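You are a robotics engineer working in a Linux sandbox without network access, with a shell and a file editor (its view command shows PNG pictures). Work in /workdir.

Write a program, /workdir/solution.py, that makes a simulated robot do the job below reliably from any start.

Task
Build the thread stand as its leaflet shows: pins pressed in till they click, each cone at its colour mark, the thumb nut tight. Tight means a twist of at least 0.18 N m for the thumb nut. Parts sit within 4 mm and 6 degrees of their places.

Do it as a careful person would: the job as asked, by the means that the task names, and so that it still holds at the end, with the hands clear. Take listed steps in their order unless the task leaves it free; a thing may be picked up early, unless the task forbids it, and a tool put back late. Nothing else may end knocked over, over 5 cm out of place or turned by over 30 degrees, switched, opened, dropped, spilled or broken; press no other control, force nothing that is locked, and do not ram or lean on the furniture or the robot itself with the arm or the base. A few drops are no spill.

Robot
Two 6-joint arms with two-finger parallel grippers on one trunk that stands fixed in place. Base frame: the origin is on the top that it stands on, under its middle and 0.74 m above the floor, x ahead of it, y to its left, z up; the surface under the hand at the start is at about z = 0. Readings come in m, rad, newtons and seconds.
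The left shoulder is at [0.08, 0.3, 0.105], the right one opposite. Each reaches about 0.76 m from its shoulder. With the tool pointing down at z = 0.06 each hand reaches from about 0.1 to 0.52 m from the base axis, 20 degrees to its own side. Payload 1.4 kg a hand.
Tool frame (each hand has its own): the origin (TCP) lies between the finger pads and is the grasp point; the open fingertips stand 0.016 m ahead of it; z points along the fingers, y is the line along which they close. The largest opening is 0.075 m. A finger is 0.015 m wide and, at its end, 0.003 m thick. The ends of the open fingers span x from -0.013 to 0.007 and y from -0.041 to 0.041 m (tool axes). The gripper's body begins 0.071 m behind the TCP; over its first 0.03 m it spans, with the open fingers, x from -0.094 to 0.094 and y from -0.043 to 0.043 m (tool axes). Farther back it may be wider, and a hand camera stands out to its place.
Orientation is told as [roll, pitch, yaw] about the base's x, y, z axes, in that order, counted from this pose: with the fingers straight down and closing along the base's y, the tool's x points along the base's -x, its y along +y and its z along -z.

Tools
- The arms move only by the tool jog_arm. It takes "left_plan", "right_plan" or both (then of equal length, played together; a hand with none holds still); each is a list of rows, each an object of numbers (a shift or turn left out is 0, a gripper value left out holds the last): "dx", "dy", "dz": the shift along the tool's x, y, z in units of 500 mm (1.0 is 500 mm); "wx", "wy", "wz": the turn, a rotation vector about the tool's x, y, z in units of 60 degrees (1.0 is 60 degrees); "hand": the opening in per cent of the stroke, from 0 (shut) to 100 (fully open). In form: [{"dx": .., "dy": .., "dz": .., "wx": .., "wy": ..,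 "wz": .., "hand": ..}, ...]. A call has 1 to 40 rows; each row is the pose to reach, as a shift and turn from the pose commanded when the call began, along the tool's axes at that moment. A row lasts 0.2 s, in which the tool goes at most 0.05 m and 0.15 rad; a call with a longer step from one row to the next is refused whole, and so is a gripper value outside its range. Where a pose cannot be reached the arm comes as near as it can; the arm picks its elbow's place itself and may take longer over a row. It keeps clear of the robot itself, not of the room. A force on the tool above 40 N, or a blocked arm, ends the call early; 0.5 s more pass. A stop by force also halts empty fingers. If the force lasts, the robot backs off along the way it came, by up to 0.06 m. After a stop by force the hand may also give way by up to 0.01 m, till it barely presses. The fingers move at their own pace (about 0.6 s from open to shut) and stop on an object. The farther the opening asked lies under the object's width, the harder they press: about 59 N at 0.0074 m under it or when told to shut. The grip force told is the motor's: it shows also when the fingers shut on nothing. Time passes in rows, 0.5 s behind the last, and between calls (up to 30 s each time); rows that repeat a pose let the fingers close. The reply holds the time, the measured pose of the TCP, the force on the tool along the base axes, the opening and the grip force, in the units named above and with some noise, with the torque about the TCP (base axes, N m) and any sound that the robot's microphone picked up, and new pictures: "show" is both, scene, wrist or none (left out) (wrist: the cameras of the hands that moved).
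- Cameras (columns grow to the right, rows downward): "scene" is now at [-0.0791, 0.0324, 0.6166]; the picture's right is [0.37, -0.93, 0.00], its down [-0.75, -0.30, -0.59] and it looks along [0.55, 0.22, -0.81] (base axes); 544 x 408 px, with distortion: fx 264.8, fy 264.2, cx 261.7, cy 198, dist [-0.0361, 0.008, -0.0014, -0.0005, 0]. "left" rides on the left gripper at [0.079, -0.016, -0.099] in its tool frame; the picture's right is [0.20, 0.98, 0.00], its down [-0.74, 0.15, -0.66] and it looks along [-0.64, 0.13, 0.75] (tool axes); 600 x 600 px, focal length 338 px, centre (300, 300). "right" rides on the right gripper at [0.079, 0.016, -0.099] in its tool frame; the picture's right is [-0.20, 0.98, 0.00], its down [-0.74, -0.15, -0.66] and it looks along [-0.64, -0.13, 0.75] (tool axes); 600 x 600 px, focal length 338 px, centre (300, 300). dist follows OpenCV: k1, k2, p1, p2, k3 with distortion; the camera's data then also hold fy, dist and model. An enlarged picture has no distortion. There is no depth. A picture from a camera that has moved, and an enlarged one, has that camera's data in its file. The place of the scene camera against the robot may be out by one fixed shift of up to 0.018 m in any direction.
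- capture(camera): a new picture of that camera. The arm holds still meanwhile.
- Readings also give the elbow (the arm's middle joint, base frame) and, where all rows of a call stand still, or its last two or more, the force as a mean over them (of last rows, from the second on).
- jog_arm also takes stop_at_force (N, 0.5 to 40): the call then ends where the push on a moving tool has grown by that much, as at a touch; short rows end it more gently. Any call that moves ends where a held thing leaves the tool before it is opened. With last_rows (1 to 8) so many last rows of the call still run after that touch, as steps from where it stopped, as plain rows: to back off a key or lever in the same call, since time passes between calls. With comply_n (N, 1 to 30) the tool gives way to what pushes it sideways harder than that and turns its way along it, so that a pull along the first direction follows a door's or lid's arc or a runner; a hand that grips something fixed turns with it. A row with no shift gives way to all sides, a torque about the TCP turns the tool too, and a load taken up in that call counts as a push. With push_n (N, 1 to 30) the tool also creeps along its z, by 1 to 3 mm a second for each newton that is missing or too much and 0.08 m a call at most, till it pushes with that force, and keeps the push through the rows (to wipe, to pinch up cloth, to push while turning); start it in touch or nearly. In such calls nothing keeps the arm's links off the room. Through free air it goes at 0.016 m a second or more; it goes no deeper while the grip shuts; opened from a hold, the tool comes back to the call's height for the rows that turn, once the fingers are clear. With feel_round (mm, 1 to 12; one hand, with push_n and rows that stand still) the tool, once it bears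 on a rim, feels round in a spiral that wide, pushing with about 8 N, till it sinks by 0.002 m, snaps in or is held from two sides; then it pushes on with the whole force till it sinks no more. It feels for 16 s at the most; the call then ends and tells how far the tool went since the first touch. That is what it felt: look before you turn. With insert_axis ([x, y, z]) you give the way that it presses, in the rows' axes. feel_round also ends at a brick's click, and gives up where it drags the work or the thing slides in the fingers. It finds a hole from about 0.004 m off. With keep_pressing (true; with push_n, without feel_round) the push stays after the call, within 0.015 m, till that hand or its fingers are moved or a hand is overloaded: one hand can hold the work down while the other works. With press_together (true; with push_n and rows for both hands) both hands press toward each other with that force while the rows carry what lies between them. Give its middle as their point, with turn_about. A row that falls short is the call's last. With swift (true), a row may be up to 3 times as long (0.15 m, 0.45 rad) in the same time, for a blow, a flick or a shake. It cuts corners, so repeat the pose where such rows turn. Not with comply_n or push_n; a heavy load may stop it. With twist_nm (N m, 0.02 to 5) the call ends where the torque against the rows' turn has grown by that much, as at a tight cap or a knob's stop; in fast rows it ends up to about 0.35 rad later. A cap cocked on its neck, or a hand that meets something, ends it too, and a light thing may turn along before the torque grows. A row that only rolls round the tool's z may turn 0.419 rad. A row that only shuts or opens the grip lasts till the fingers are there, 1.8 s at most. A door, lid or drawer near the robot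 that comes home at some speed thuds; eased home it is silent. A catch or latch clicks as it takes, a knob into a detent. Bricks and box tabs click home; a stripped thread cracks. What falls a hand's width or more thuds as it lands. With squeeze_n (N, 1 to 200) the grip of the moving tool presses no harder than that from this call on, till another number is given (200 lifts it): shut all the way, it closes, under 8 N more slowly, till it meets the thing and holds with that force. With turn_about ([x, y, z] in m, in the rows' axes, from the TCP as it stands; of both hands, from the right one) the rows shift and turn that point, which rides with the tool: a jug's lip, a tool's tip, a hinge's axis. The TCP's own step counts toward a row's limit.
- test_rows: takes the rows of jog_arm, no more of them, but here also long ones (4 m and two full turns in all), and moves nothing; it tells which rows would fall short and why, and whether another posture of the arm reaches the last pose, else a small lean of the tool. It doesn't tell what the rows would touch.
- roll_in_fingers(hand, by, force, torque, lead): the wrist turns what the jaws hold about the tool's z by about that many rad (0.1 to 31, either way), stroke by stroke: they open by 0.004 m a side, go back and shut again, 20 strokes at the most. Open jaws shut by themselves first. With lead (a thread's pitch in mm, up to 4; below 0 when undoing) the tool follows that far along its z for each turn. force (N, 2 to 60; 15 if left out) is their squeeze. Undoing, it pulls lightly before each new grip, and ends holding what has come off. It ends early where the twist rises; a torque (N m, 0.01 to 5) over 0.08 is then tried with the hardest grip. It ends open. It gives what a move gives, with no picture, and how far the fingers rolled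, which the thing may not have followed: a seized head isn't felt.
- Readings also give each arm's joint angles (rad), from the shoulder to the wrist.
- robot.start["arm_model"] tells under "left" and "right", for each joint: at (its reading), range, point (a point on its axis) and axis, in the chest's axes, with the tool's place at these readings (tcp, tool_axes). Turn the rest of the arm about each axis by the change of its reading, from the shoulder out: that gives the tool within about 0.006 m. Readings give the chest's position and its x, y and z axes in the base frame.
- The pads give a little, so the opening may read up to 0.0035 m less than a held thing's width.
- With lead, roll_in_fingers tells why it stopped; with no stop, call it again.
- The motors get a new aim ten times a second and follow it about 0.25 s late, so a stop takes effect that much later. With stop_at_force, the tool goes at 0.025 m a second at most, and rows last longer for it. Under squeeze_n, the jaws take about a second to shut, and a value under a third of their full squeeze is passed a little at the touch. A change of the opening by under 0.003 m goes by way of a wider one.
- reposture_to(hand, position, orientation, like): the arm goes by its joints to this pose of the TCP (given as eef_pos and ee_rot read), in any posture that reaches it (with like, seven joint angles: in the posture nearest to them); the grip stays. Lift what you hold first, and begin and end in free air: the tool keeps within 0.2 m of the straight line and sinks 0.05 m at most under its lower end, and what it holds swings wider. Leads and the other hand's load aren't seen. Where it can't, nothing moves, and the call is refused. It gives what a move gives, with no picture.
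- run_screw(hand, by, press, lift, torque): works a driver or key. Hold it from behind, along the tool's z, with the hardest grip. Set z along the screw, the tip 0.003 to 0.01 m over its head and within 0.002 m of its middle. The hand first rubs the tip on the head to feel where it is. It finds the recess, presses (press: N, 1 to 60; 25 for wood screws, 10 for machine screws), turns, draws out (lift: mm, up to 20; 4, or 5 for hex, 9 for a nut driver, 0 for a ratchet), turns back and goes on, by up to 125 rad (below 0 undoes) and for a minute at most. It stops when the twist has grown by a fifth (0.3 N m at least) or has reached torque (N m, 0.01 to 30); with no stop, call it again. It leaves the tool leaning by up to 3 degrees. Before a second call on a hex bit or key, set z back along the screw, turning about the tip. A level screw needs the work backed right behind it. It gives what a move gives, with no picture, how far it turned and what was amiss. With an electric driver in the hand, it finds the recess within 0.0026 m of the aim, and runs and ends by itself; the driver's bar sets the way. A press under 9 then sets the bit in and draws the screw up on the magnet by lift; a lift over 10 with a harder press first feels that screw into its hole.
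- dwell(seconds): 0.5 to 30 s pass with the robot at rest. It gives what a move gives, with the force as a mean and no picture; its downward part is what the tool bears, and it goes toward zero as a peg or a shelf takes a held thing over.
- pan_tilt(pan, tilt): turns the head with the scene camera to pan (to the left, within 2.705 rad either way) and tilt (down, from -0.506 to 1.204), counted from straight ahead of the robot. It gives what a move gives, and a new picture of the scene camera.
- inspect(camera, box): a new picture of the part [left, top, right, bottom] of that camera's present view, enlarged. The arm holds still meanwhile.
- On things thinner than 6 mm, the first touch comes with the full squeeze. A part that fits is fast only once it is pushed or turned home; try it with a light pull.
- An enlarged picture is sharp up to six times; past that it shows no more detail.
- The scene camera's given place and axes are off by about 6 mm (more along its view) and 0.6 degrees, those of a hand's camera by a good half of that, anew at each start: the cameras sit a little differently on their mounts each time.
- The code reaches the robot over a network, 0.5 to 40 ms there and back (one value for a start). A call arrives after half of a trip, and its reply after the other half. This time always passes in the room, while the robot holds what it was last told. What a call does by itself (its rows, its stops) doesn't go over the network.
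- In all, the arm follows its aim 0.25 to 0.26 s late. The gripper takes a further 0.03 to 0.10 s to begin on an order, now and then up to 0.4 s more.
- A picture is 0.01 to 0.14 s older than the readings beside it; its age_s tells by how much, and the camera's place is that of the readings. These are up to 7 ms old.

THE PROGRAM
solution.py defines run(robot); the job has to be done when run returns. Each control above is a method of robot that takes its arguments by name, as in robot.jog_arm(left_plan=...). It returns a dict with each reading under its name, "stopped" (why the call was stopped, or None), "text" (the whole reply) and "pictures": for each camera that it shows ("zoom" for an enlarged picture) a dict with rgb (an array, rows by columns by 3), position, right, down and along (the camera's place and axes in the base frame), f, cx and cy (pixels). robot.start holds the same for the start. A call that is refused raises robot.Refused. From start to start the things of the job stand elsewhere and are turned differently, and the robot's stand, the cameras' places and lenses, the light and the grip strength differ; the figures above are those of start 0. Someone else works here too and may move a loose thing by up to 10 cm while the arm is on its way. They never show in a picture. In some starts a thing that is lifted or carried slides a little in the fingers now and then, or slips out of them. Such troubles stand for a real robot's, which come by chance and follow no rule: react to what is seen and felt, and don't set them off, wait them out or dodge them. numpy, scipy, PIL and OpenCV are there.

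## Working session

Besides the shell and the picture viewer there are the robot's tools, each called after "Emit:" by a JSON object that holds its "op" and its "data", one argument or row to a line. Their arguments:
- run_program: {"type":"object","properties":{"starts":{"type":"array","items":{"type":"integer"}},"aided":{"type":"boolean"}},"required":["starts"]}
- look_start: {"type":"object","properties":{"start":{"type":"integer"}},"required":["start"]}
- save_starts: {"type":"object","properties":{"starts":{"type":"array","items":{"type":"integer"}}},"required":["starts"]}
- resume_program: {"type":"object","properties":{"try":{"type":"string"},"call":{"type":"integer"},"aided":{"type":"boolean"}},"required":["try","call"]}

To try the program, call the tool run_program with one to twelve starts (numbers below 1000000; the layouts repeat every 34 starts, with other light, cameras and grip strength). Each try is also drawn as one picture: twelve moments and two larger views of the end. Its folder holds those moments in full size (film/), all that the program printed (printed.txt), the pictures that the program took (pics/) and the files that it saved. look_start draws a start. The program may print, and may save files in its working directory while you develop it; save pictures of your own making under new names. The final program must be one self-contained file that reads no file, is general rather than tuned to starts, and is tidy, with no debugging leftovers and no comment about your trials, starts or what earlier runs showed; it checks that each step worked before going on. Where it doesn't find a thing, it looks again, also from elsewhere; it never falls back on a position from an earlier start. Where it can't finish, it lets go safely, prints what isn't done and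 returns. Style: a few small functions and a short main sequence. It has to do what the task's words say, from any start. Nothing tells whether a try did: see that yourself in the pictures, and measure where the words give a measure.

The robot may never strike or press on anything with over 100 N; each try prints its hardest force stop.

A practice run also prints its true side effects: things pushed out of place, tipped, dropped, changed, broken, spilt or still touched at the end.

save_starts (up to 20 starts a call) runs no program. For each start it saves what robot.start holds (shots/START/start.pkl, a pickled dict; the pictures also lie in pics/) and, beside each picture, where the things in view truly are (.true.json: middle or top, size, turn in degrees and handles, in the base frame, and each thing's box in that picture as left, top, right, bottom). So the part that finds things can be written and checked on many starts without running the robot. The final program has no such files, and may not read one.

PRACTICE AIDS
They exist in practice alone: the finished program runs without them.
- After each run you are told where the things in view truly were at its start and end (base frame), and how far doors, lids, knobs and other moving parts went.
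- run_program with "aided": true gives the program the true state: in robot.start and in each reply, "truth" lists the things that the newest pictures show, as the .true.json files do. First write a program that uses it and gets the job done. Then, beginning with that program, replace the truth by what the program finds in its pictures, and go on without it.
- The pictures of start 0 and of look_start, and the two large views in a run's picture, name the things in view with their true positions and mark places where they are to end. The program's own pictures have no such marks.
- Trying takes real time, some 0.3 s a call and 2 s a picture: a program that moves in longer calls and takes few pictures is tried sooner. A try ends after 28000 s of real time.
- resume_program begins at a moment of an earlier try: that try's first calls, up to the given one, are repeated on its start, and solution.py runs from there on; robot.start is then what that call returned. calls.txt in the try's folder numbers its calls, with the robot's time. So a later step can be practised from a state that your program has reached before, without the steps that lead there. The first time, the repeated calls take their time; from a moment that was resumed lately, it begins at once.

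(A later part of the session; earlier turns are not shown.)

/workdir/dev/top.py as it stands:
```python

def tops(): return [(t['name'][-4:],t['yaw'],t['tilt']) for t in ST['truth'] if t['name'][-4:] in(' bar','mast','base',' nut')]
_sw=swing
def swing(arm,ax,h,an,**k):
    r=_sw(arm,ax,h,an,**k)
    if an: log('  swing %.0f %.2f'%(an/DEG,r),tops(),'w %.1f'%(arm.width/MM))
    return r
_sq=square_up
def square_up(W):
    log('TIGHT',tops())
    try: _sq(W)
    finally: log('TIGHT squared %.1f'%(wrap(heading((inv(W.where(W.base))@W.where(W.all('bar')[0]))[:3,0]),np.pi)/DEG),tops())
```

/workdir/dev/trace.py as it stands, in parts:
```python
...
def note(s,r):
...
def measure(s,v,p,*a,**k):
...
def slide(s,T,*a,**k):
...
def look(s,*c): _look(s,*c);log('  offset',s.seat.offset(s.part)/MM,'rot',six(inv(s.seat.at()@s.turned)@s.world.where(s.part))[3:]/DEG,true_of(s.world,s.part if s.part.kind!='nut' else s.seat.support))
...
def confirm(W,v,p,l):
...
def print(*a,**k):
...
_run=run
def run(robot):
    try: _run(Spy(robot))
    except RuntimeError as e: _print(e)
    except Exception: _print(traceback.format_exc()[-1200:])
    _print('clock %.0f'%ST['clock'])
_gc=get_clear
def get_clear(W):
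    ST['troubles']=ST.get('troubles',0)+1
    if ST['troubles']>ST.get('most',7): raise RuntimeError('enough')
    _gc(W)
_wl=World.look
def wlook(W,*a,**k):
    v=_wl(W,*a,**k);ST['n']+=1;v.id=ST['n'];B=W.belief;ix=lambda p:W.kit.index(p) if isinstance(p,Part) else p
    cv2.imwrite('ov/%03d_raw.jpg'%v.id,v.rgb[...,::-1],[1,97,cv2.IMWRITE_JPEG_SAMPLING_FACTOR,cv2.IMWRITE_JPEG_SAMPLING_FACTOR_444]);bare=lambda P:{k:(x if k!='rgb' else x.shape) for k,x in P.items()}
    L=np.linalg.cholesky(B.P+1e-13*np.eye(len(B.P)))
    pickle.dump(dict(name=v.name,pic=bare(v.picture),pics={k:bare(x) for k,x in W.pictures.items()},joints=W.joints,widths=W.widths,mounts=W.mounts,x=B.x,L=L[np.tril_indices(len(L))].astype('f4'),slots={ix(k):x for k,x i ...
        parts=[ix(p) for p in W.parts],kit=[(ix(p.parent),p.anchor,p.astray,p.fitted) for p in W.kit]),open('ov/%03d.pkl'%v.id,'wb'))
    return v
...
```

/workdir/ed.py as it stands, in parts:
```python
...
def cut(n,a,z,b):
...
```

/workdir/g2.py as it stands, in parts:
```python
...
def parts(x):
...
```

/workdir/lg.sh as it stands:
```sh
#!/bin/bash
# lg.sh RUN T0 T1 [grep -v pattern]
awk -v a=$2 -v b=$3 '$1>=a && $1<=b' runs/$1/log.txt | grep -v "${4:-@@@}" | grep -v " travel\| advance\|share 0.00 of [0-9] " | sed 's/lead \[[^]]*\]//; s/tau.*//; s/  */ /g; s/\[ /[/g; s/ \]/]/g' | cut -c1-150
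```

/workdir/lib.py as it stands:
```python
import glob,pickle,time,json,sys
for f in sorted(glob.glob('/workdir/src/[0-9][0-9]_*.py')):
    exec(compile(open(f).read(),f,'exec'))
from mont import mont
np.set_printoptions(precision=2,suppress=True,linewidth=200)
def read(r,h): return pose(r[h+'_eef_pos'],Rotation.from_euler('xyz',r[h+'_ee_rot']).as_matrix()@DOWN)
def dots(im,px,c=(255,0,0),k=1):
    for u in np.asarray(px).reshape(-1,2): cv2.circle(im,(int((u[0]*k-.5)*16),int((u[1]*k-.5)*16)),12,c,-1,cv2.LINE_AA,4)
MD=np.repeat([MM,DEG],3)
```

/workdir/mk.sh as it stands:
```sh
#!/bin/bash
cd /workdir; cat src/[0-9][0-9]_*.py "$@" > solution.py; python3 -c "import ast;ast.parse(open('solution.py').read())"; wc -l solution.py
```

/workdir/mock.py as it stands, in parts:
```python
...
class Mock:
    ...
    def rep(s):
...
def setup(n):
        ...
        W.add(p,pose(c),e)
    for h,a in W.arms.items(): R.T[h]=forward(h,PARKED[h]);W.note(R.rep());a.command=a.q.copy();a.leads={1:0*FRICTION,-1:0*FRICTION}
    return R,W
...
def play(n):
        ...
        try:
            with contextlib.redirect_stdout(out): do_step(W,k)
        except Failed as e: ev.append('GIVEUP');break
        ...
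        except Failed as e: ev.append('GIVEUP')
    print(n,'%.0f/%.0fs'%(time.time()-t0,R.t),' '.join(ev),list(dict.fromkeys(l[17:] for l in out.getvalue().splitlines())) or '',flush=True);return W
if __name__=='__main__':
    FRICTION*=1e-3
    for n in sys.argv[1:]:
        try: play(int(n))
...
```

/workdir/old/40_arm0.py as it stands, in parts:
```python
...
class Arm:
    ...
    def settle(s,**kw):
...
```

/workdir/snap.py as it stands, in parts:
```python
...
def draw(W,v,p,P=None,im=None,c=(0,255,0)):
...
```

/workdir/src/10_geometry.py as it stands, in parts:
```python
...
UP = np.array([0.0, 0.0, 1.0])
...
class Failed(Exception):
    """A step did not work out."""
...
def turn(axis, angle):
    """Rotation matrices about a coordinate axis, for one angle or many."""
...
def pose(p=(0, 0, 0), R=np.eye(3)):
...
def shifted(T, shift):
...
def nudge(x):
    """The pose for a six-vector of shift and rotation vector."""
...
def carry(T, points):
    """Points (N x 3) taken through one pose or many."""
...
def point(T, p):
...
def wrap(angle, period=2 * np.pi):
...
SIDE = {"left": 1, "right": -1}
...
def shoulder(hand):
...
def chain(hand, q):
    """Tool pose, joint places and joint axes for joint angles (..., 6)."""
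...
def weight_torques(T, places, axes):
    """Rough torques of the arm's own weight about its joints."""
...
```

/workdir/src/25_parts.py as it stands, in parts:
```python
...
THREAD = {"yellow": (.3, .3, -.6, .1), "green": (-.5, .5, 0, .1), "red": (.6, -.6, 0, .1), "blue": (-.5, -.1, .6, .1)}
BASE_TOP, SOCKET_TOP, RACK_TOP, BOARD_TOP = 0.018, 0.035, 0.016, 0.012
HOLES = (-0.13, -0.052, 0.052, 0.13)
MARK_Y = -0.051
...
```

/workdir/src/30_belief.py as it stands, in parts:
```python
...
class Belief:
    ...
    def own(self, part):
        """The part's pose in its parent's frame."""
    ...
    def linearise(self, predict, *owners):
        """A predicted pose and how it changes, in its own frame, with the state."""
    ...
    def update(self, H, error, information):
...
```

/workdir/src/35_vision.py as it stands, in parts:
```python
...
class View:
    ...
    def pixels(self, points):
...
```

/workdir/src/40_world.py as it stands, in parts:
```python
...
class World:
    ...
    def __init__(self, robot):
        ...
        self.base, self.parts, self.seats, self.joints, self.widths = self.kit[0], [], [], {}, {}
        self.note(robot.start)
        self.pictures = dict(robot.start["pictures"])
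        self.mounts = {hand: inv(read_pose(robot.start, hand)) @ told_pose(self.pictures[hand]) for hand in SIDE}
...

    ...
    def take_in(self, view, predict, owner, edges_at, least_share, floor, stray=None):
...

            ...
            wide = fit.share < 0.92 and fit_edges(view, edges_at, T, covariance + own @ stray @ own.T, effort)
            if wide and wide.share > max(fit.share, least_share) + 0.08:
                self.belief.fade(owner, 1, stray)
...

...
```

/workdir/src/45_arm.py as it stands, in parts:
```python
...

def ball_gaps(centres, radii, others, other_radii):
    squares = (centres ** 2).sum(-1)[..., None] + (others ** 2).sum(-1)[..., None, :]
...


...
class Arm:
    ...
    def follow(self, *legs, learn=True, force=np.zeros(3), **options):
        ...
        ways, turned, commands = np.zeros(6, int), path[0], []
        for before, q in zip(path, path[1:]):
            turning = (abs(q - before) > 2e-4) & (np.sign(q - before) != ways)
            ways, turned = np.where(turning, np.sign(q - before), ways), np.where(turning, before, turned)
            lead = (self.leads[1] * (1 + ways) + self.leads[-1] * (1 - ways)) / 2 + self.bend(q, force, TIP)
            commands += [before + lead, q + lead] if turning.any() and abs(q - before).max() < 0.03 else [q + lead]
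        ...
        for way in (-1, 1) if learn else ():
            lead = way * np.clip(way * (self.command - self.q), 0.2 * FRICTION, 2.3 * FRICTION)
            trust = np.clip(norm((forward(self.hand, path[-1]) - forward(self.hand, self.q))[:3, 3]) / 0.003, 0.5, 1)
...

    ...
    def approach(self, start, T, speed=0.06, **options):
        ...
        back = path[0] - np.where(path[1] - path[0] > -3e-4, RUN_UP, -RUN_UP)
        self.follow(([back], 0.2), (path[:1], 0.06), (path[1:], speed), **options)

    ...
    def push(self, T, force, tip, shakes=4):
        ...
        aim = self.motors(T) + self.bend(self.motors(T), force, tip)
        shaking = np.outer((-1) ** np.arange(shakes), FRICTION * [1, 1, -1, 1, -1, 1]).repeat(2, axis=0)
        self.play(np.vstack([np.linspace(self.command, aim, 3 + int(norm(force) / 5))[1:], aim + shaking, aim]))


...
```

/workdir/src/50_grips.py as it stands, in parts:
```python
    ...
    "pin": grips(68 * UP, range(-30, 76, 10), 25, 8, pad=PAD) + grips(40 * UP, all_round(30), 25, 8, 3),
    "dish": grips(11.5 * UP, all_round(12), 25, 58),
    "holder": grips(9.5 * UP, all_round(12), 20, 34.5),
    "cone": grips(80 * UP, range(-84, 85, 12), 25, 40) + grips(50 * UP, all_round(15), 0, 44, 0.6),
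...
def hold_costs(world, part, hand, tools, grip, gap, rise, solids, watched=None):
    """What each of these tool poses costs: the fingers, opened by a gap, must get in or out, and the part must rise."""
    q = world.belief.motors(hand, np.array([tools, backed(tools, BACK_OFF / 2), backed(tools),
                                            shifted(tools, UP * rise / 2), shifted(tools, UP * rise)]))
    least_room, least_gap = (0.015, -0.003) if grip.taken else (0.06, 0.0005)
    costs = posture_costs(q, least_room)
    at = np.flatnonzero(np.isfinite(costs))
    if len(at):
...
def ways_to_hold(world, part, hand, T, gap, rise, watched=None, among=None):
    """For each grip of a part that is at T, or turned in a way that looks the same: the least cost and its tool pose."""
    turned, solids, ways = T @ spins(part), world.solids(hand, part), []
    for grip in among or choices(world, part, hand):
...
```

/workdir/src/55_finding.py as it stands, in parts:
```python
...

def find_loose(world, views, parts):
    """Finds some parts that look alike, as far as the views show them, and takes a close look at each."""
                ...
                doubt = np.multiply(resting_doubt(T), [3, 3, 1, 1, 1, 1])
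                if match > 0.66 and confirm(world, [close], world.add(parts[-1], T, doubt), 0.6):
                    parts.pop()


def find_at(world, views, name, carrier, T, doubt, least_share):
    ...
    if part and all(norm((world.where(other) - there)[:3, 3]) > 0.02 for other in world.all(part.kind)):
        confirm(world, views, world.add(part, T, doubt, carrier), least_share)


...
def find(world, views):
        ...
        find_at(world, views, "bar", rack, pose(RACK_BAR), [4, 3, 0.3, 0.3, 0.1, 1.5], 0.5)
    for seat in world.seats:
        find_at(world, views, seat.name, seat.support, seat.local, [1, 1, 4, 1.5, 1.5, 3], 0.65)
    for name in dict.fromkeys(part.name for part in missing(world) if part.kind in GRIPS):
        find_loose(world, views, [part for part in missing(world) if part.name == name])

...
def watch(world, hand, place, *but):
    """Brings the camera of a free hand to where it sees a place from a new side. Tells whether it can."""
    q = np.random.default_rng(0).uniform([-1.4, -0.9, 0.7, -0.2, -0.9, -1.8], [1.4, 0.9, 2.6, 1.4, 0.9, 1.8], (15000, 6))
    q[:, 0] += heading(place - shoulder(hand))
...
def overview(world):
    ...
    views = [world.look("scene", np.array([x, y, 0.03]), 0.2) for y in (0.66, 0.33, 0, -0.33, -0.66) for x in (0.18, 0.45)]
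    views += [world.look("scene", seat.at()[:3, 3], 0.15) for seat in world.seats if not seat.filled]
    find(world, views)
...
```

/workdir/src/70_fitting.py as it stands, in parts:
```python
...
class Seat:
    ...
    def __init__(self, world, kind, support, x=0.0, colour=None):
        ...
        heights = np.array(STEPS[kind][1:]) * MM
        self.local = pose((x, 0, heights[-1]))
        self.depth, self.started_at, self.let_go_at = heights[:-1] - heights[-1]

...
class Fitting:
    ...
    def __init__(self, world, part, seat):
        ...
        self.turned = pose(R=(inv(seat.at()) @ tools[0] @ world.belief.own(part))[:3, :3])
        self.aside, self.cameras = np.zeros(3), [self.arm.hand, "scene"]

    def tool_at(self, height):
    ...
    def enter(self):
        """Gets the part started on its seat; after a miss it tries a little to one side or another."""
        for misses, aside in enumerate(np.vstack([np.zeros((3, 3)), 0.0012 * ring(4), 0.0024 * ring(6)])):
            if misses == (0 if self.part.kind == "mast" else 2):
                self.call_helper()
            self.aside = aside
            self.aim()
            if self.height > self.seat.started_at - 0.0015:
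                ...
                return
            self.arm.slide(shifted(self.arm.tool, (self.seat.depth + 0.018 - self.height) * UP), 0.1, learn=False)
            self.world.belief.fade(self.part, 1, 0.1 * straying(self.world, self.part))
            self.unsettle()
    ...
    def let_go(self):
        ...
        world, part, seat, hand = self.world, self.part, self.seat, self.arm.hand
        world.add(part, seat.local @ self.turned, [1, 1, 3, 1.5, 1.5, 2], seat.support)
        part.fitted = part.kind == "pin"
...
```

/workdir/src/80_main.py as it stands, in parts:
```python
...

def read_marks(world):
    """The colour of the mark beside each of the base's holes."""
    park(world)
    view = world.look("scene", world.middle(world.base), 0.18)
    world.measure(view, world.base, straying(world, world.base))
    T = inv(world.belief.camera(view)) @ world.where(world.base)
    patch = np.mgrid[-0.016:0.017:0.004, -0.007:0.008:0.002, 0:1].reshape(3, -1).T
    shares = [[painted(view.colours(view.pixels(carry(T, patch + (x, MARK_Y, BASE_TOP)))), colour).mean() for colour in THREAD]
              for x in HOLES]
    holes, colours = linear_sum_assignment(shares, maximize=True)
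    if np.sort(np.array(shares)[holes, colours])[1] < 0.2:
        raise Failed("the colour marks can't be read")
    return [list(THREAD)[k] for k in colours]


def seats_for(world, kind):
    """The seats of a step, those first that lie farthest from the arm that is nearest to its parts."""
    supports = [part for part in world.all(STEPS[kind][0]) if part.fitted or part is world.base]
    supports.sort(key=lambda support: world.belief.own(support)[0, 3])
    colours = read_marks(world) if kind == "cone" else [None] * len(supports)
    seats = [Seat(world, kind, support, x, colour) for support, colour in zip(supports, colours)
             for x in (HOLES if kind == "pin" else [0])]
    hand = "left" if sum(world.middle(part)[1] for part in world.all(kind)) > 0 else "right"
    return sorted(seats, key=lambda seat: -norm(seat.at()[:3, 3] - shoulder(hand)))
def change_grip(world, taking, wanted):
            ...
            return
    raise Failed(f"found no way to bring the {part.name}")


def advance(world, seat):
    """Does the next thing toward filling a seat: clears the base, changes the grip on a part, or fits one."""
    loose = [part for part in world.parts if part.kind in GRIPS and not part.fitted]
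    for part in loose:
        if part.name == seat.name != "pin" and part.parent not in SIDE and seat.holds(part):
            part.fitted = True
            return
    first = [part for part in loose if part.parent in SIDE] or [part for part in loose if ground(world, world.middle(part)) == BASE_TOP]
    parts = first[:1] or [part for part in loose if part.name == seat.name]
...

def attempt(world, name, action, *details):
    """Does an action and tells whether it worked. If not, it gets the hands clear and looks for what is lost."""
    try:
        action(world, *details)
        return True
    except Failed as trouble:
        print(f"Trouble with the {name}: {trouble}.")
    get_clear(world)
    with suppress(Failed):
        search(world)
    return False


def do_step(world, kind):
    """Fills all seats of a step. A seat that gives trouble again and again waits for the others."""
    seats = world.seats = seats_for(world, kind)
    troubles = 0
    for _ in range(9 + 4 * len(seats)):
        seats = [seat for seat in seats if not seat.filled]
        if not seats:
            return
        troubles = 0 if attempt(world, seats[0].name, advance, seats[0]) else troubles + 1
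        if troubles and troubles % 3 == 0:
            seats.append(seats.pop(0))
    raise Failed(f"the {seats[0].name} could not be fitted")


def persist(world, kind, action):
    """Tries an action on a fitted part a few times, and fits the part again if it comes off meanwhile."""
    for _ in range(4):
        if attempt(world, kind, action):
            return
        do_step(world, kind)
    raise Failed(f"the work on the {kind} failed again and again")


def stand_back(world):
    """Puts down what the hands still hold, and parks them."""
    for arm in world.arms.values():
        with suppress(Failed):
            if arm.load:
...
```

```bash
cd /workdir && export OMP_NUM_THREADS=1 && cat mont.py | head -20; sed -n 1,75p src/35_vision.py; python3 - <<'E'
from why import *
n=last('020_start27');W,v=load('020_start27',n);T=inv(W.belief.camera(v))@W.where(W.base)
for x in HOLES: print(v.colours(v.pixels(carry(T,np.array([[x,MARK_Y,BASE_TOP]])))))
cv2.imwrite('m.png',draw(W,v,W.base)[...,::-1])
E
```

```text
import sys
from PIL import Image
def mont(files,cols,out='m.png',scale=1.0):
    ims=[Image.open(f).convert('RGB') if isinstance(f,str) else Image.fromarray(f) for f in files]
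    ims=[i.resize((int(i.width*scale),int(i.height*scale)),Image.LANCZOS) for i in ims]
    w=max(i.width for i in ims);h=max(i.height for i in ims)
    W=Image.new('RGB',(w*cols,h*((len(ims)+cols-1)//cols)))
    for k,i in enumerate(ims): W.paste(i,(w*(k%cols),h*(k//cols)))
    W.save(out)
if __name__=='__main__':
    mont(sys.argv[3:],int(sys.argv[1]),'/workdir/m.png',float(sys.argv[2]))
# ---------------------------------------------------------------- measuring in pictures

Fit = namedtuple("Fit", "error information share pose")


def told_pose(picture):
    left, _, right = np.linalg.svd(np.transpose([picture["right"], picture["down"], picture["along"]]))
    return pose(picture["position"], left @ right)


def sample(image, pixels):
    """Values of an image between its pixels."""
    flat = (pixels.reshape(-1, 2) - 0.5).astype("f4")
    grid = np.pad(flat, ((0, 1024 - len(flat) % 1024), (0, 0))).reshape(-1, 1024, 2)
    values = cv2.remap(image, grid, None, cv2.INTER_LINEAR, borderMode=cv2.BORDER_REPLICATE)
    return values.reshape((-1,) + image.shape[2:])[:len(flat)].reshape(pixels.shape[:-1] + image.shape[2:])


class View:
    """A picture without distortion, with the state of the robot when it was taken."""

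    def __init__(self, name, picture, joints, widths, mount=None):
        self.name, self.rgb, self.told, self.mount = name, picture["rgb"], told_pose(picture), mount
        self.f, self.centre = picture["f"], np.array([picture["cx"], picture["cy"]])
        self.size = np.array(self.rgb.shape[1::-1])
        self.joints, self.widths, self.blurred = dict(joints), dict(widths), {}
        self.unclaimed = np.full(self.rgb.shape[:2], 99, "f4")
        if name in SIDE:
            self.joints[name] = inverse(name, self.told @ inv(mount))

    @cached_property
    def hsv(self):
        """Hue, saturation and brightness, with the pale table as white."""
        smooth = cv2.GaussianBlur(self.rgb.astype("f4"), (0, 0), 1) + 1
        some = smooth[::6, ::6].reshape(-1, 3)
        pale = some[(some.min(1) > 0.7 * some.max(1)) & (some[:, 1] > 0.55 * np.percentile(some[:, 1], 95))]
        return cv2.cvtColor(smooth / np.median(pale if len(pale) > 100 else some[:, 1:2], axis=0), cv2.COLOR_RGB2HSV)

    def pixels(self, points):
        """Pixels of points given in the camera's frame."""
        return points[..., :2] / np.maximum(points[..., 2:], 1e-3) * self.f + self.centre

    def shows(self, pixels, border=3):
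        return ((pixels > border) & (pixels < self.size - border)).all(-1)

    def at(self, image, pixels):
        columns, rows = np.clip(pixels, 0, self.size - 1).astype(int).T
        return image[rows, columns]

    def colours(self, pixels):
        return self.at(self.hsv, pixels)

    def claim(self, T, rows):
        """Marks the edges of a thing as explained, so that no other is fitted to them; keeps the distance from them."""
        free = np.ones(self.rgb.shape[:2], "u1")
        ends = np.stack([self.pixels(carry(T, rows[:, :3] + way * rows[:, 3:6])) for way in (-0.002, 0.002)], 1)
        cv2.polylines(free, ends.astype("i4"), False, 0)
        self.unclaimed = np.minimum(self.unclaimed, cv2.distanceTransform(free, cv2.DIST_L2, 3))

    def tones(self, blur=0.7):
        """Log red, green and blue and the saturation, after a blur."""
        blur = 0.7 * 1.4 ** round(np.log(blur / 0.7) / np.log(1.4))
        if blur not in self.blurred:
            logs = np.log(cv2.GaussianBlur(self.rgb.astype("f4"), (0, 0), blur) + 15)
            self.blurred[blur] = np.dstack([logs, np.ptp(logs, axis=2)])
        return self.blurred[blur]


def traced(view, T, rows):
    """Pixels of edge points and their unit normals, which point to the edges' inside."""
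    pixels, along, inward = (view.pixels(carry(T, rows[:, :3] + 1e-4 * d)) for d in (0, rows[:, 3:6], rows[:, 6:9]))
    normals = unit(along - pixels)[..., ::-1] * [1, -1]
    return pixels, normals * np.where(((inward - pixels) * normals).sum(-1, keepdims=True) < 0, -1, 1)


[[57.92  0.48  1.02]]
[[135.09   0.33   0.87]]
[[358.05   0.58   1.02]]
[[222.6    0.61   1.03]]
```

View /workdir/m.png

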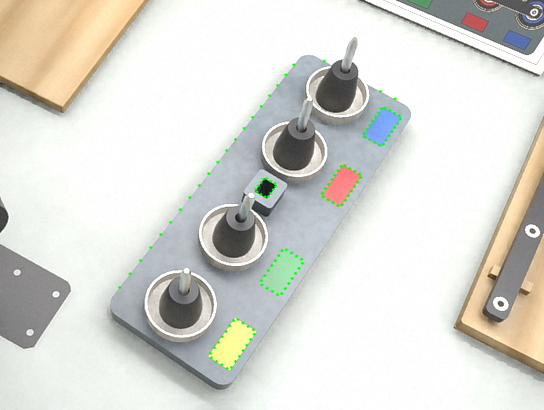

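```bash
cd /workdir && awk '$1>=1075 && $1<=1106' runs/020_start29/log.txt | grep "approach\|slide" | sed 's/  */ /g; s/F \[.*//' | cut -c1-110; echo; awk '$1>=1425 && $1<=1453' runs/020_start33/log.txt | grep "approach\|slide" | sed 's/  */ /g; s/F \[.*//' | cut -c1-110; echo; ./lg.sh 020_start33 292 309 "approach\|base" | cut -c1-90; ./lg.sh 020_start33 780 800 "base\| pin " | cut -c1-110
```

```text
1087.1 approach miss [-5.4 -5.6 -9. ] lead [ -7.6 27.4 -11.7 -21.5 16.7 -11.8]
1089.0 slide [ -9.1 -15.1 13.8] miss [1.9 1.4 6.5] lead [ 5.7 -31.1 4.2 31.6 -15.7 10.6] 
1093.9 approach miss [-5.2 -2.1 -6.3] lead [ -4.8 26.1 -11.2 -23.4 16.4 -11.5]
1096.0 slide [-10.3 -11. 16. ] miss [-0.2 1.9 -0.3] lead [ 9.9 -27.5 0.1 28.7 -16.8 14.3] 
1100.4 approach miss [-4. -2.1 -5.5] lead [ -7.5 27. -18. -21.1 19.5 -16.7]
1103.3 slide [ 2.2 3.8 -24.8] miss [-1. -4.2 -4.3] lead [ -3.8 26. -18.4 -17.2 20.7 -17.3] 
1105.4 slide [-12. -19.1 36.8] miss [-0.9 -0.1 1.9] lead [ 8.5 -37.3 12.5 24.6 -15.8 4.5] 

1432.7 approach miss [-4.8 2.6 -7.7] lead [-11.3 -38.4 43.5 -27.7 20.5 -7.3]
1434.9 slide [-4.8 19.3 10.1] miss [-3.8 2.4 -2.4] lead [ 5.8 8.2 -5.1 35.1 -19. 29.1] 
1438.8 approach miss [-0.3 -1.5 -1.2] lead [-16. -38.6 48.2 -36.7 25.7 -18.2]
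1441.9 slide [ -2.9 -17. -15.1] miss [-0.5 1. 4.9] lead [-13.3 10.8 39.1 -25.4 25.1 -10.5] 
1444.0 slide [ 2. 33.1 36.4] miss [0.6 1. 2.8] lead [ 8.7 12.4 -5.8 32.3 -19.3 29.7] 
1447.9 approach miss [0.3 0.4 1. ] lead [-14. -36.7 38.5 -25.3 26.2 -11.9]
1450.8 slide [ -1.9 -15. -13. ] miss [-1. 1. 5.2] lead [-13.6 6.9 40.2 -26. 25.8 -9.5] 
1452.9 slide [ 1.3 33. 36.8] miss [-1.5 -1.4 2.1] lead [ 2.9 13.9 -7.7 30. -14.2 20.1] 

 292.3 see#73 right dish share 0.94 of 160 d [1. 0. -0.5 0. -0.2 0.2]
 294.8 slide [-4.6 6.5 -22.6] miss [-0.1 0.1 1.] F [1.6 -1.1 3.6] w 74.9
 294.8 grasp right dish
 296.5 shut w 56.7 22.5
 298.8 slide [0. 0. 35.] miss [-0.1 1.9 6.7] F [-0.4 -0.2 -6.3] w 56.7
 298.8 see#74 right dish share 0.64 of 143 d [1.8 -0.1 1.2 -0.1 -0.2 -0.]
 300.6 see#75 scene dish share 0.20 of 11 d [-0.4 -0.4 -0. -0. 0. 0.]
 300.6 fit dish
 300.6 hover
 306.5 see#76 right pin share 0.78 of 80 d [-1. 0. 0.7 0.2 1.3 -0.1]
 306.5 see#76 right dish share 0.19 of 143 d [0. 0. -0. -0. -0. 0.]
 308.8 see#77 scene pin share 0.85 of 70 d [0.1 0.1 -0.5 -0. -0.8 -0.1]
 308.8 see#77 scene dish share 0.27 of 64 d [-0. -0. 0. 0. 0. -0.]
 308.8 FAIL in hover the dish has shifted in the fingers
 308.8 FAIL in fit the dish has shifted in the fingers
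 308.8 PRINT Trouble with the dish: the dish has shifted in the fingers.
 308.8 get_clear
 308.8 search
 308.8 by_table dish right
 308.8 take right dish
 308.8 put_down right dish
 783.4 see#189 left red cone share 0.70 of 144 d [3.9 3.1 -2.5 0.1 0.1 -4.1]
 787.5 approach miss [0.8 1.4 -2.9] 
 787.5 see#190 left red cone share 0.71 of 141 d [0.3 -0.3 -0.5 -0.1 0.1 3.3]
 790.2 slide [11.9 5.8 -19.6] miss [1.3 -0.4 1.] F [-6.2 -0.7 -0.9] w 64.0
 790.2 grasp left red cone
 791.9 shut w 39.5 25.8
 794.0 slide [0. 0. 35.] miss [3.6 1. 2.1] F [-0.1 0.7 -5.1] w 39.5
 794.0 see#191 left red cone share 0.73 of 139 d [-1.3 0.1 -0.5 0.3 -1.1 -0.]
 794.0 fit red cone
 794.0 hover
 799.3 see#192 left red cone share 0.59 of 125 d [-0.2 -0.1 -0.5 0.1 -0.5 0.]
 799.3 see#193 scene red cone share 0.84 of 74 d [-1.8 0.3 -0.5 -0.2 -0.1 0.]
 799.3 offset [-1.3 6.5 94.2] rot [-0.4 0.5 -0.1] TRUE [354. -189. 176.] tilt 2 yaw 136.0 est-true [2.2 -3.8 -
 799.3 enter
 799.3 aim
 799.3 FAIL in aim out of the left arm's reach
 799.3 FAIL in enter out of the left arm's reach
 799.3 FAIL in fit out of the left arm's reach
 799.3 PRINT Trouble with the red cone: out of the left arm's reach.
 799.3 get_clear
 799.3 search
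 799.3 by_table red cone left
 799.3 take left red cone
 799.3 put_down left red cone
```

```bash
cd /workdir && export OMP_NUM_THREADS=1 OPENBLAS_NUM_THREADS=1 && cat > f1.py <<'E'
from lib import *
import re
np.set_printoptions(precision=1,suppress=True,linewidth=200)
def data(run):
    L=open(run+'/log.txt').read().splitlines();out=[]
    for a,b in zip(L,L[1:]):
        m=re.search(r'(approach miss|slide) .*lead \[([^]]*)\]',a);s=re.search(r'see#(\d+) (left|right)',b)
        if m and s and a[:6]==b[:6]:
            S=pickle.load(open(run+'/ov/%03d.pkl'%int(s[1]),'rb'));q=S['joints'][s[2]]
            out.append((s[2],q,np.array(m[2].split(),float),weight_torques(*chain(s[2],q)),m[1]=='slide'))
    return out
if __name__=='__main__':
  for r in (29,33,30):
    D=data(f'runs/020_start{r}')
    for h in SIDE:
        Q,Ld,T=(np.array([d[k] for d in D if d[0]==h]) for k in (1,2,3))
        for j in (1,2,3):
            y=Ld[:,j];w=np.sign(y);k=abs(y)>3;A=np.c_[w*0+1,w,T[:,j],w*abs(T[:,j])][k];y=y[k];c=np.linalg.lstsq(A,y,rcond=None)[0];c0=np.linalg.lstsq(A[:,:2],y,rcond=None)[0]
            print(r,h[0],j,len(y),(w>0).sum(),'tau',np.percentile(T[:,j],[0,100]),c0,'%.1f'%np.std(y-A[:,:2]@c0),c,'%.1f'%np.std(y-A@c))
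E
python3 f1.py
```

```text
29 l 1 95 43 tau [-0.  11.6] [-2.1 22.7] 7.2 [-2.4 10.3 -0.3  1.8] 4.1
29 l 2 94 67 tau [4.7 5.7] [-3.6 20.7] 5.6 [-18.5  32.6   2.8  -2.2] 5.6
29 l 3 95 26 tau [-0.2  0.7] [-1.3 22. ] 5.3 [ 0.8 19.6 -4.7  5.1] 5.0
29 r 1 27 9 tau [ 4.7 10.3] [-5.7 26.4] 12.8 [-10.2  21.3   0.7   0.7] 12.7
29 r 2 29 22 tau [4.1 6.1] [-3.5 20.2] 5.3 [ 0.6 16.9 -0.7  0.6] 5.3
29 r 3 29 7 tau [-0.1  1.2] [-5.8 26.9] 8.9 [ 0.9 22.8 -8.1  4.3] 8.3
33 l 1 28 12 tau [0.1 9.2] [-10.5  23.7] 6.2 [ 2.9  6.  -1.7  2.5] 3.9
33 l 2 29 21 tau [5.2 6.3] [ 2.  21.3] 11.1 [ 45.4 -11.8  -7.8   5.9] 10.9
33 l 3 29 7 tau [0.3 1.4] [-2.9 26.6] 8.1 [ 3.6 24.5 -9.   2. ] 7.6
33 r 1 71 35 tau [ 0.3 12.8] [-4.9 23.4] 7.5 [-5.4  9.4  0.1  2.4] 4.6
33 r 2 71 52 tau [4.9 5.8] [-6.6 24.7] 6.2 [ 19.7 -30.3  -4.8  10.2] 5.8
33 r 3 71 17 tau [0.1 0.9] [-0.3 23.2] 5.5 [ 0.3 18.  -1.1  9.8] 4.8
30 l 1 50 16 tau [0.2 9.6] [-4.3 21.7] 6.7 [-1.9 11.4 -0.7  2.1] 3.4
30 l 2 51 40 tau [5.  5.8] [-3.7 21.7] 3.5 [32.3 13.4 -6.7  1.6] 3.3
30 l 3 51 11 tau [0.1 1.3] [-4.  26.7] 5.5 [  2.3  26.1 -12.5   0.1] 4.7
30 r 1 37 13 tau [ 1.3 11.2] [-6.5 23.3] 6.3 [-3.3 11.2 -0.2  2.1] 3.2
30 r 2 37 26 tau [3.5 5.7] [-2.9 19.3] 4.3 [ 5.7 14.4 -1.6  0.9] 4.2
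30 r 3 37 10 tau [-0.7  1.3] [-3.7 23.4] 4.9 [-0.6 26.  -6.1 -4.5] 4.2
```

```bash
cd /workdir && sed -n 76,175p src/35_vision.py; cat ed.py; grep -n "FRICTION" src/[0-9]*.py dev/trace.py | cut -c1-100
```

```text
def contrast(view, pixels, normals, shades, reach):
    """How much (0 to 1) the places pixels[i, :] look like edge i, and the tones inside and outside."""
    across = (reach * normals[:, None]).astype("f4")
    inside, outside = (sample(view.tones(0.7 * reach), pixels + side * across) for side in (1, -1))
    step, unsigned = inside - outside, ~shades.any(1)
    strength = np.maximum((step @ shades[:, :, None].astype("f4"))[..., 0], 0)
    strength[unsigned] = 0.45 * norm(step[unsigned, :, :3], axis=-1)
    strength *= sample(view.unclaimed, pixels) > 0.7 + 0.7 * reach
    return strength / (strength + 0.06), inside, outside


def pixel_rates(view, T, points):
    """Change of the points' pixels with the six-vector of the pose error."""
    moved = view.pixels(carry(T @ nudge(np.eye(6) * 1e-6), points))
    return np.moveaxis(moved - view.pixels(carry(T, points)), 0, -1) / 1e-6


def edge_scores(view, rows, normals, poses, reach):
    """How well the edges lie on the picture's, for each of many poses."""
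    pixels = view.pixels(carry(poses, rows[:, :3])).swapaxes(0, 1).astype("f4")
    looks = contrast(view, pixels, normals, rows[:, 9:], reach)[0]
    return np.where(view.shows(pixels), looks, 0.2).mean(0)


def rough_fit(view, rows, T, covariance, effort):
    """Tries many likely pose errors, from coarse to fine, and gives the one whose edges match best."""
    rows = rows[np.unique(np.linspace(0, len(rows) - 1, 100).astype(int))]
    normals = traced(view, T, rows)[1]
    root = np.linalg.cholesky(covariance)
    rates = np.einsum("ni,nij->nj", normals, pixel_rates(view, T, rows[:, :3]))
    _, sigmas, axes = np.linalg.svd(rates @ root / np.sqrt(len(rows)), full_matrices=False)
    step = 1.5
    while np.maximum(5 * sigmas / step, 1).prod() > effort:
        step *= 1.15
    random = np.random.default_rng(0)
    tries = 1.25 * random.normal(size=(int(100 + 2.5 * np.maximum(5 * sigmas / step, 1).prod()), 6))
    while True:
        scores = edge_scores(view, rows, normals, T @ nudge(tries @ axes @ root.T), max(1.2, 0.9 * step))
        best = tries[np.argsort(0.004 * (tries ** 2).sum(1) - scores)[:effort // 50]]
        if step < 1.2:
            return root @ axes.T @ best[0]
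        children = np.repeat(best, 16, axis=0) + random.normal(size=(16 * len(best), 6)) * np.minimum(0.45 * step / sigmas, 0.4)
        tries, step = np.vstack([best, children]), 0.65 * step


def nearest_edges(view, pixels, normals, shades, reach, grain):
    """For each edge point, how far along its normal the picture's edge lies and how clear it is."""
    steps = np.linspace(-reach, reach, 2 * int(min(reach * 2, 24)) + 1)
    looks, inside, outside = contrast(view, pixels[:, None] + steps[:, None] * normals[:, None], normals, shades, grain)
    steep = norm(np.exp(inside[..., :3]) - np.exp(outside[..., :3]), axis=-1)
    peaks = (steep[:, 1:-1] >= steep[:, :-2]) & (steep[:, 1:-1] > steep[:, 2:])
    merit = looks[:, 1:-1] * peaks
    best, each = (merit * np.exp(-0.7 * (steps[1:-1] / reach) ** 2)).argmax(1), np.arange(len(pixels))
    before, at, after = (steep[each, best + k] for k in range(3))
    fraction = np.clip(0.5 * (after - before) / np.maximum(2 * at - before - after, 1e-6), -1, 1)
    return steps[best + 1] + fraction * (steps[1] - steps[0]), merit[each, best]


def vagueness(rows):
    """By how many mm edges may be off; those without a known shade are mostly rounded and shiny."""
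    return np.where(rows[:, 9:].any(1), 0.06, 0.25)


def fit_edges(view, edges_at, T, covariance, effort=1200):
    """Fits a thing's edges, expected at T in the camera's frame, to a picture.

    Gives the pose error, its information matrix and the share of the edges that were found; None if too few show.
    """
    rows = edges_at(T)
    if len(rows) < 10:
        return None
    covariance = covariance + 1e-12 * np.eye(6)
    error = rough_fit(view, rows, T, covariance, effort)
    per_mm = view.f * MM / np.median(carry(T, rows[:, :3])[:, 2])
    grain, swell = np.clip(0.2 * per_mm, 1, 1.6), 0.0
    prior = np.pad(inv(covariance), (0, 1))
    prior[6, 6] = 1 / (0.3 ** 2 + (1.3 * vagueness(rows).mean() * per_mm) ** 2)
    for count, reach in enumerate(grain * np.array([6, 5, 4, 3, 3, 3])):
        now = T @ nudge(error)
        rows = edges_at(now) if count in (0, 3) else rows
        if len(rows) < 10:
            return None
        pixels, normals = traced(view, now, rows)
        offsets, clear = nearest_edges(view, pixels, normals, rows[:, 9:], reach, grain)
        A = np.c_[np.einsum("ni,nij->nj", normals, pixel_rates(view, now, rows[:, :3])), np.ones(len(rows))]
        sigma = np.hypot(0.3, vagueness(rows) * per_mm) * np.sqrt(1 + len(rows) / 25)
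        aim, state = offsets + A[:, :6] @ error, np.r_[error, swell]
        for _ in range(3):
            weights = np.clip(2.5 * clear - 0.4, 0, 1) / (1 + ((aim - A @ state) / (0.4 * reach)) ** 2) ** 2 / sigma ** 2
            information, pull = A.T * weights @ A, A.T * weights @ aim
            state = np.linalg.solve(information + prior, pull)
        error, swell = state[:6], state[6]
    share = np.mean((clear > 0.25) & (abs(aim - A @ state) < 1.1 * grain))
    tied = information[6, :6] / (information + prior)[6, 6]
    information, pull = information[:6, :6] - np.outer(tied, information[6, :6]), pull[:6] - tied * pull[6]
    return Fit(np.linalg.lstsq(information, pull, rcond=1e-9)[0], information, share, T @ nudge(error))


import glob
def rep(n,a,b):
    p=glob.glob(f'/workdir/src/{n}_*.py')[0] if isinstance(n,int) else n;s=open(p).read()
    assert s.count(a)==1,(s.count(a),a);open(p,'w').write(s.replace(a,b))
def cut(n,a,z,b):
    "replace from a up to (not including) z; z=None: to the end"
    p=glob.glob(f'/workdir/src/{n}_*.py')[0] if isinstance(n,int) else n;s=open(p).read()
    assert s.count(a)==1,(s.count(a),a);i=s.index(a);j=len(s) if z is None else s.index(z,i+1);open(p,'w').write(s[:i]+b+s[j:])
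src/45_arm.py:3:FRICTION = np.array([7.5, 19, 21, 23, 17, 16]) * 1e-3
src/45_arm.py:95:        self.command, self.leads = self.q.copy(), {-1: -FRICTION, 1: FRICTION}
src/45_arm.py:161:            lead = way * np.clip(way * (self.command - self.q), 0.2 * FRICTION, 2.
src/45_arm.py:225:        shaking = np.outer((-1) ** np.arange(shakes), FRICTION * [1, 1, -1, 1, -1,
```

```bash
cd /workdir && export OMP_NUM_THREADS=1 OPENBLAS_NUM_THREADS=1 && python3 - <<'E'
from ed import *
# friction that grows with the load
rep(45,"FRICTION = np.array([7.5, 19, 21, 23, 17, 16]) * 1e-3\n","DROOP = np.array([0, 0.17, 0.17, 0.13, 0, 0])\n")
rep(45,"def ball_gaps(",'''def friction(hand, q):
    """How far the joints trail their command, which grows with the weight that they bear."""
    return ([7.5, 10, 10, 20, 18, 14] + abs(weight_torques(*chain(hand, q))) * [0, 2.1, 2.1, 6, 3, 0]) * 1e-3


def ball_gaps(''')
rep(45,"{-1: -FRICTION, 1: FRICTION}\n        self.heard, self.twist = \"\", 0.0","{way: way - DROOP for way in (-1, 1)}\n        self.heard, self.twist, self.mishaps = \"\", 0.0, []")
rep(45,"        for before, q in zip(path, path[1:]):\n","        for before, q, drag in zip(path, path[1:], friction(self.hand, path)[1:]):\n")
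rep(45,"lead = (self.leads[1] *","lead = drag * (self.leads[1] *")
rep(45,"way * (self.command - self.q), 0.2 * FRICTION, 2.3 * FRICTION)","way * (self.command - self.q) / friction(self.hand, self.q), 0.25, 2.2)")
rep(45,"FRICTION * [1, 1, -1, 1, -1, 1]","friction(self.hand, aim) * [0.9, 0.9, -0.9, 0.9, -0.9, 0.9]")
rep(45,"        self.follow(([back], 0.2), (path[:1], 0.06), (path[1:], speed), **options)","        self.follow(([back], 0.2))\n        self.follow((path[:1], 0.06), (path[1:], speed), **options)")
rep(45,"    random = np.random.default_rng(0)\n    raised","    random = world.random\n    raised")
rep(40,"        self.note(robot.start)\n","        self.random, self.troubles, self.colours = np.random.default_rng(0), 0, None\n        self.note(robot.start)\n")
# few edges can't outvote
rep(35,'"error information share pose"','"error information share pose count"');rep(35,"share, T @ nudge(error))","share, T @ nudge(error), len(rows))")
rep(40,"max(fit.share, least_share) + 0.08:","max(fit.share, least_share) + max(0.08, 4 / wide.count):")
# grips
rep(50,'grips(11.5 * UP, all_round(12), 25, 58),','grips(11.5 * UP, all_round(12), 25, 58) + grips(14 * UP, range(-36, 61, 12), 25, 58, 2),')
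rep(50,'grips(9.5 * UP, all_round(12), 20, 34.5),','''grips(9.5 * UP, all_round(12), 20, 34.5) + grips(13 * UP, range(-36, 61, 12), 20, 34.5, 1.5)
              + [grip for side in (1, -1) for grip in grips((0, 3 * -side, 20), [0], 0, 40, 4, turn(0, side * np.pi / 2))],''')
rep(50,"    least_room, least_gap = (0.015, -0.003) if grip.taken else (0.06, 0.0005)\n    costs = posture_costs(q, least_room)\n",
"""    least_room, least_gap = (0.015, -0.003) if grip.taken else (0.04, -0.0015) if world.troubles > 1 else (0.06, 0.0005)
    costs = posture_costs(q, least_room) + sum(2 * np.exp(-6 * ((q[1] - at) ** 2).sum(1)) for at in world.arms[hand].mishaps)
""")
rep(50,'''must get in or out, and the part must rise."""''','''must get in or out, and the part must rise.

    Postures in which something went wrong cost more, and after repeated trouble less room will do.
    """''')
rep(50,"T @ spins(part), world","T @ spins(part, 24 + 10 * min(world.troubles, 4)), world")
# finding
rep(55,"""                if match > 0.66 and confirm(world, [close], world.add(parts[-1], T, doubt), 0.6):
                    parts.pop()
""","""                if match > 0.66 and confirm(world, [close], world.add(parts[-1], T, doubt), 0.6):
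                    settle(world, parts.pop())
""")
rep(55,"def find_loose(",'''def settle(world, part):
    """Takes in that a loose part touches the ground, unless it plainly lies on something else."""
    def lowest():
        centres = carry(world.where(part), part.balls[:, :3])
        return pose(UP * (centres[:, 2] - part.balls[:, 3] - under).min())

    under = ground(world, carry(world.where(part), part.balls[:, :3]))
    T, H = world.belief.linearise(lowest, part)
    if abs(T[2, 3]) < 0.007:
        world.belief.update(H[2:3], -T[2:3, 3], np.eye(1) / 0.0008 ** 2)


def find_loose(''')
rep(55,"""    for seat in world.seats:
        find_at(world, views, seat.name, seat.support, seat.local, [1, 1, 4, 1.5, 1.5, 3], 0.65)
""","""    for seat in world.seats:
        if seat.visited:
            find_at(world, views, seat.name, seat.support, seat.local, [1, 1, 3, 1.5, 1.5, 3], 0.65)
""")
rep(55,"for seat in world.seats if not seat.filled]","for seat in world.seats if seat.visited and not seat.filled]")
rep(55,"        confirm(world, views, world.add(part, T, doubt, carrier), least_share)\n","""        if confirm(world, views, world.add(part, T, doubt, carrier), least_share) and world.belief.own(part)[2, 3] < T[2, 3] - 0.004:
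            world.lose(part)
""")
rep(55,"q = np.random.default_rng(0).uniform(","q = world.random.uniform(")
# fitting
rep(70,"        self.local = pose((x, 0, heights[-1]))\n","        self.local, self.visited = pose((x, 0, heights[-1])), False\n")
rep(70,"        self.aside, self.cameras = np.zeros(3), [self.arm.hand, \"scene\"]\n","        self.aside, self.cameras, seat.visited = np.zeros(3), [self.arm.hand, \"scene\"], True\n")
rep(70,"""        for misses, aside in enumerate(""","""        missed_by = np.zeros(3)
        for misses, aside in enumerate(""")
rep(70,"            self.aside = aside\n","            self.aside = aside - 0.0007 * missed_by / max(norm(missed_by), 0.001)\n")
rep(70,"""                return
            self.arm.slide(shifted(self.arm.tool, (self""","""                return
            missed_by = (self.world.where(self.part) - self.seat.at(self.height))[:3, 3]
            self.arm.slide(shifted(self.arm.tool, (self""")
rep(70,"[1, 1, 3, 1.5, 1.5, 2], seat.support)","[1, 1, 0.2 if part.kind == \"pin\" else 3, 1.5, 1.5, 2], seat.support)")
# main
cut(80,"def read_marks","def seats_for",'''def read_marks(world):
    """Notes the colour of the mark beside each of the base's holes, as the head's camera or else a hand's shows it."""
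    base, tints = world.base, np.zeros((len(THREAD), len(HOLES)))
    patch = np.mgrid[-0.016:0.017:0.004, -0.007:0.008:0.002, 0:1].reshape(3, -1).T
    for camera in ("scene", *SIDE):
        park(world)
        if camera in SIDE:
            watch(world, camera, point(world.where(base), (0, MARK_Y, SOCKET_TOP)))
        view = world.look(camera, world.middle(base), 0.18)
        if (world.measure(view, base, straying(world, base)) or 0) > 0.5:
            marks = carry(world.where(base), np.vstack([patch + (x, MARK_Y, BASE_TOP) for x in HOLES]))
            hue, saturation, _ = view.colours(view.pixels(carry(inv(world.belief.camera(view)), marks))).T
            alike = [abs(wrap(hue - PAINT[colour][0], 360)) < 25 for colour in THREAD]
            tints = np.maximum(tints, (alike * saturation * world.in_sight(view, base)(marks)).reshape(*tints.shape, -1).mean(2))
            holes, colours = linear_sum_assignment(tints.T, maximize=True)
            if np.sort(tints[colours, holes])[1] > 0.1:
                world.colours = [list(THREAD)[k] for k in colours]
                return
    world.lose(base)
    raise Failed("the colour marks can't be read")


''')
rep(80,"colours = read_marks(world) if kind","colours = world.colours if kind")
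cut(80,"    loose = [part for part in world.parts if part.kind in GRIPS and not part.fitted]","    first = ",'''    loose = [part for part in world.parts if part.kind in GRIPS and not part.fitted]
    for part in loose:
        if part.parent not in SIDE and any(part.name == each.name != "pin" and each.holds(part) for each in world.seats):
            part.fitted = True
            return
''')
rep(80,"""            return
    raise Failed(f"found no way to bring""","""            return
    hand = min(SIDE, key=lambda hand: norm(world.middle(part) - shoulder(hand)))
    if part.parent is None and watch(world, use(world, hand).hand, world.middle(part), part) and not seen(world, hand, part):
        raise lost(world, part)
    raise Failed(f"found no way to bring""")
cut(80,"def attempt(","def stand_back",'''def attempt(world, name, action, *details):
    """Does an action and tells whether it worked. If not, it gets the hands clear and looks for what is lost."""
    try:
        action(world, *details)
        world.troubles = 0
        return True
    except Failed as trouble:
        print(f"Trouble with the {name}: {trouble}.")
    world.troubles += 1
    for arm in world.arms.values():
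        arm.mishaps.append(arm.q)
    get_clear(world)
    with suppress(Failed):
        search(world)
    return False


def insist(world, name, action):
    if not any(attempt(world, name, action) for _ in range(4)):
        raise Failed(f"the trouble with the {name} lasts")


def fill(world, seats):
    """Fills some seats. One that gives trouble again and again waits for the others."""
    for _ in range(9 + 4 * len(seats)):
        seats = [seat for seat in seats if not seat.filled]
        if not seats:
            return
        if not attempt(world, seats[0].name, advance, seats[0]) and world.troubles % 3 == 0:
            seats.append(seats.pop(0))
    raise Failed(f"the {seats[0].name} could not be fitted")


def screw_down(world):
    """Tightens the nut, which is first put on again if it has come off."""
    fill(world, world.seats)
    tighten(world)


''')
cut(80,"def run(robot)",None,'''def run(robot):
    world, last_steps = World(robot), ["tightening the nut", "squaring the bar"]
    try:
        get_ready(world)
        insist(world, "colour marks", read_marks)
        for kind in STEPS:
            world.seats += seats_for(world, kind)
            fill(world, world.seats)
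        for name, action in (("nut", screw_down), ("bar", square_up)):
            insist(world, name, action)
            del last_steps[0]
        print("The thread stand is built.")
    except Failed as trouble:
        undone = [f"fitting the {part.name}" for kind in STEPS for part in world.kit if part.kind == kind and not part.fitted]
        print(f"Giving up, as {trouble}. Not done: {', '.join(undone + last_steps)}.")
    stand_back(world)
''')
rep('mock.py',"    FRICTION*=1e-3\n","    lib.friction=lambda h,q:np.full(np.shape(q),1e-5)\n")
rep('mock.py',"a.leads={1:0*FRICTION,-1:0*FRICTION}","W.colours=list(THREAD)")
rep('mock.py',"do_step(W,k)","W.seats+=seats_for(W,k);fill(W,W.seats)")
cut('mock.py',"    else:\n        try:","    print(n,'%.0f/","")
rep('dev/trace.py',"do_step ","fill ")
E
(timeout 560 python3 mock.py 0 1 2 3 4 5 6 7 8 9 10 11 12 13 14 15 16 > m1.txt 2>&1 & timeout 560 python3 mock.py 17 18 19 20 21 22 23 24 25 26 27 28 29 30 31 32 33 > m2.txt 2>&1; wait); cat m1.txt m2.txt | sed 's/ [LR][a-z]-\?[0-9]*\b//g' | cut -c1-300
```

```text
0 25/671s 
1 26/659s Ld48n 
2 25/655s 
3 23/680s Rh48n HAND 
4 31/717s PUT 
5 25/662s HAND 
6 20/681s 
7 19/674s 
8 23/713s PUT HAND 
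9 28/723s PUT HAND 
10 25/670s 
11 36/742s PUT HAND 
12 36/715s0n PUT HAND 
13 46/720s PUT ['holder: no free way for the right arm.']
14 27/683s 
15 33/700s Rh36n PUT 
16 31/705s PUT 
17 28/652s Ld24n 
18 38/720s PUT HAND 
19 24/653s12n 
20 20/690s HAND 
21 30/699s PUT 
22 23/684s HAND 
23 22/695s HAND 
24 22/668s HAND 
25 26/720s60n PUT ['red cone: found no way to bring the red cone.']
26 28/697s PUT 
27 28/661s 
28 29/653s 
29 26/656s 
30 29/689s HAND 
31 27/657s 
32 33/729s PUT 
33 31/734s PUT HAND 
```

```bash
cd /workdir && ./mk.sh dev/trace.py dev/top.py && python3 -m pyflakes solution.py 2>&1 | head
```

```text
2354 solution.py
python3.13: No module named pyflakes
```

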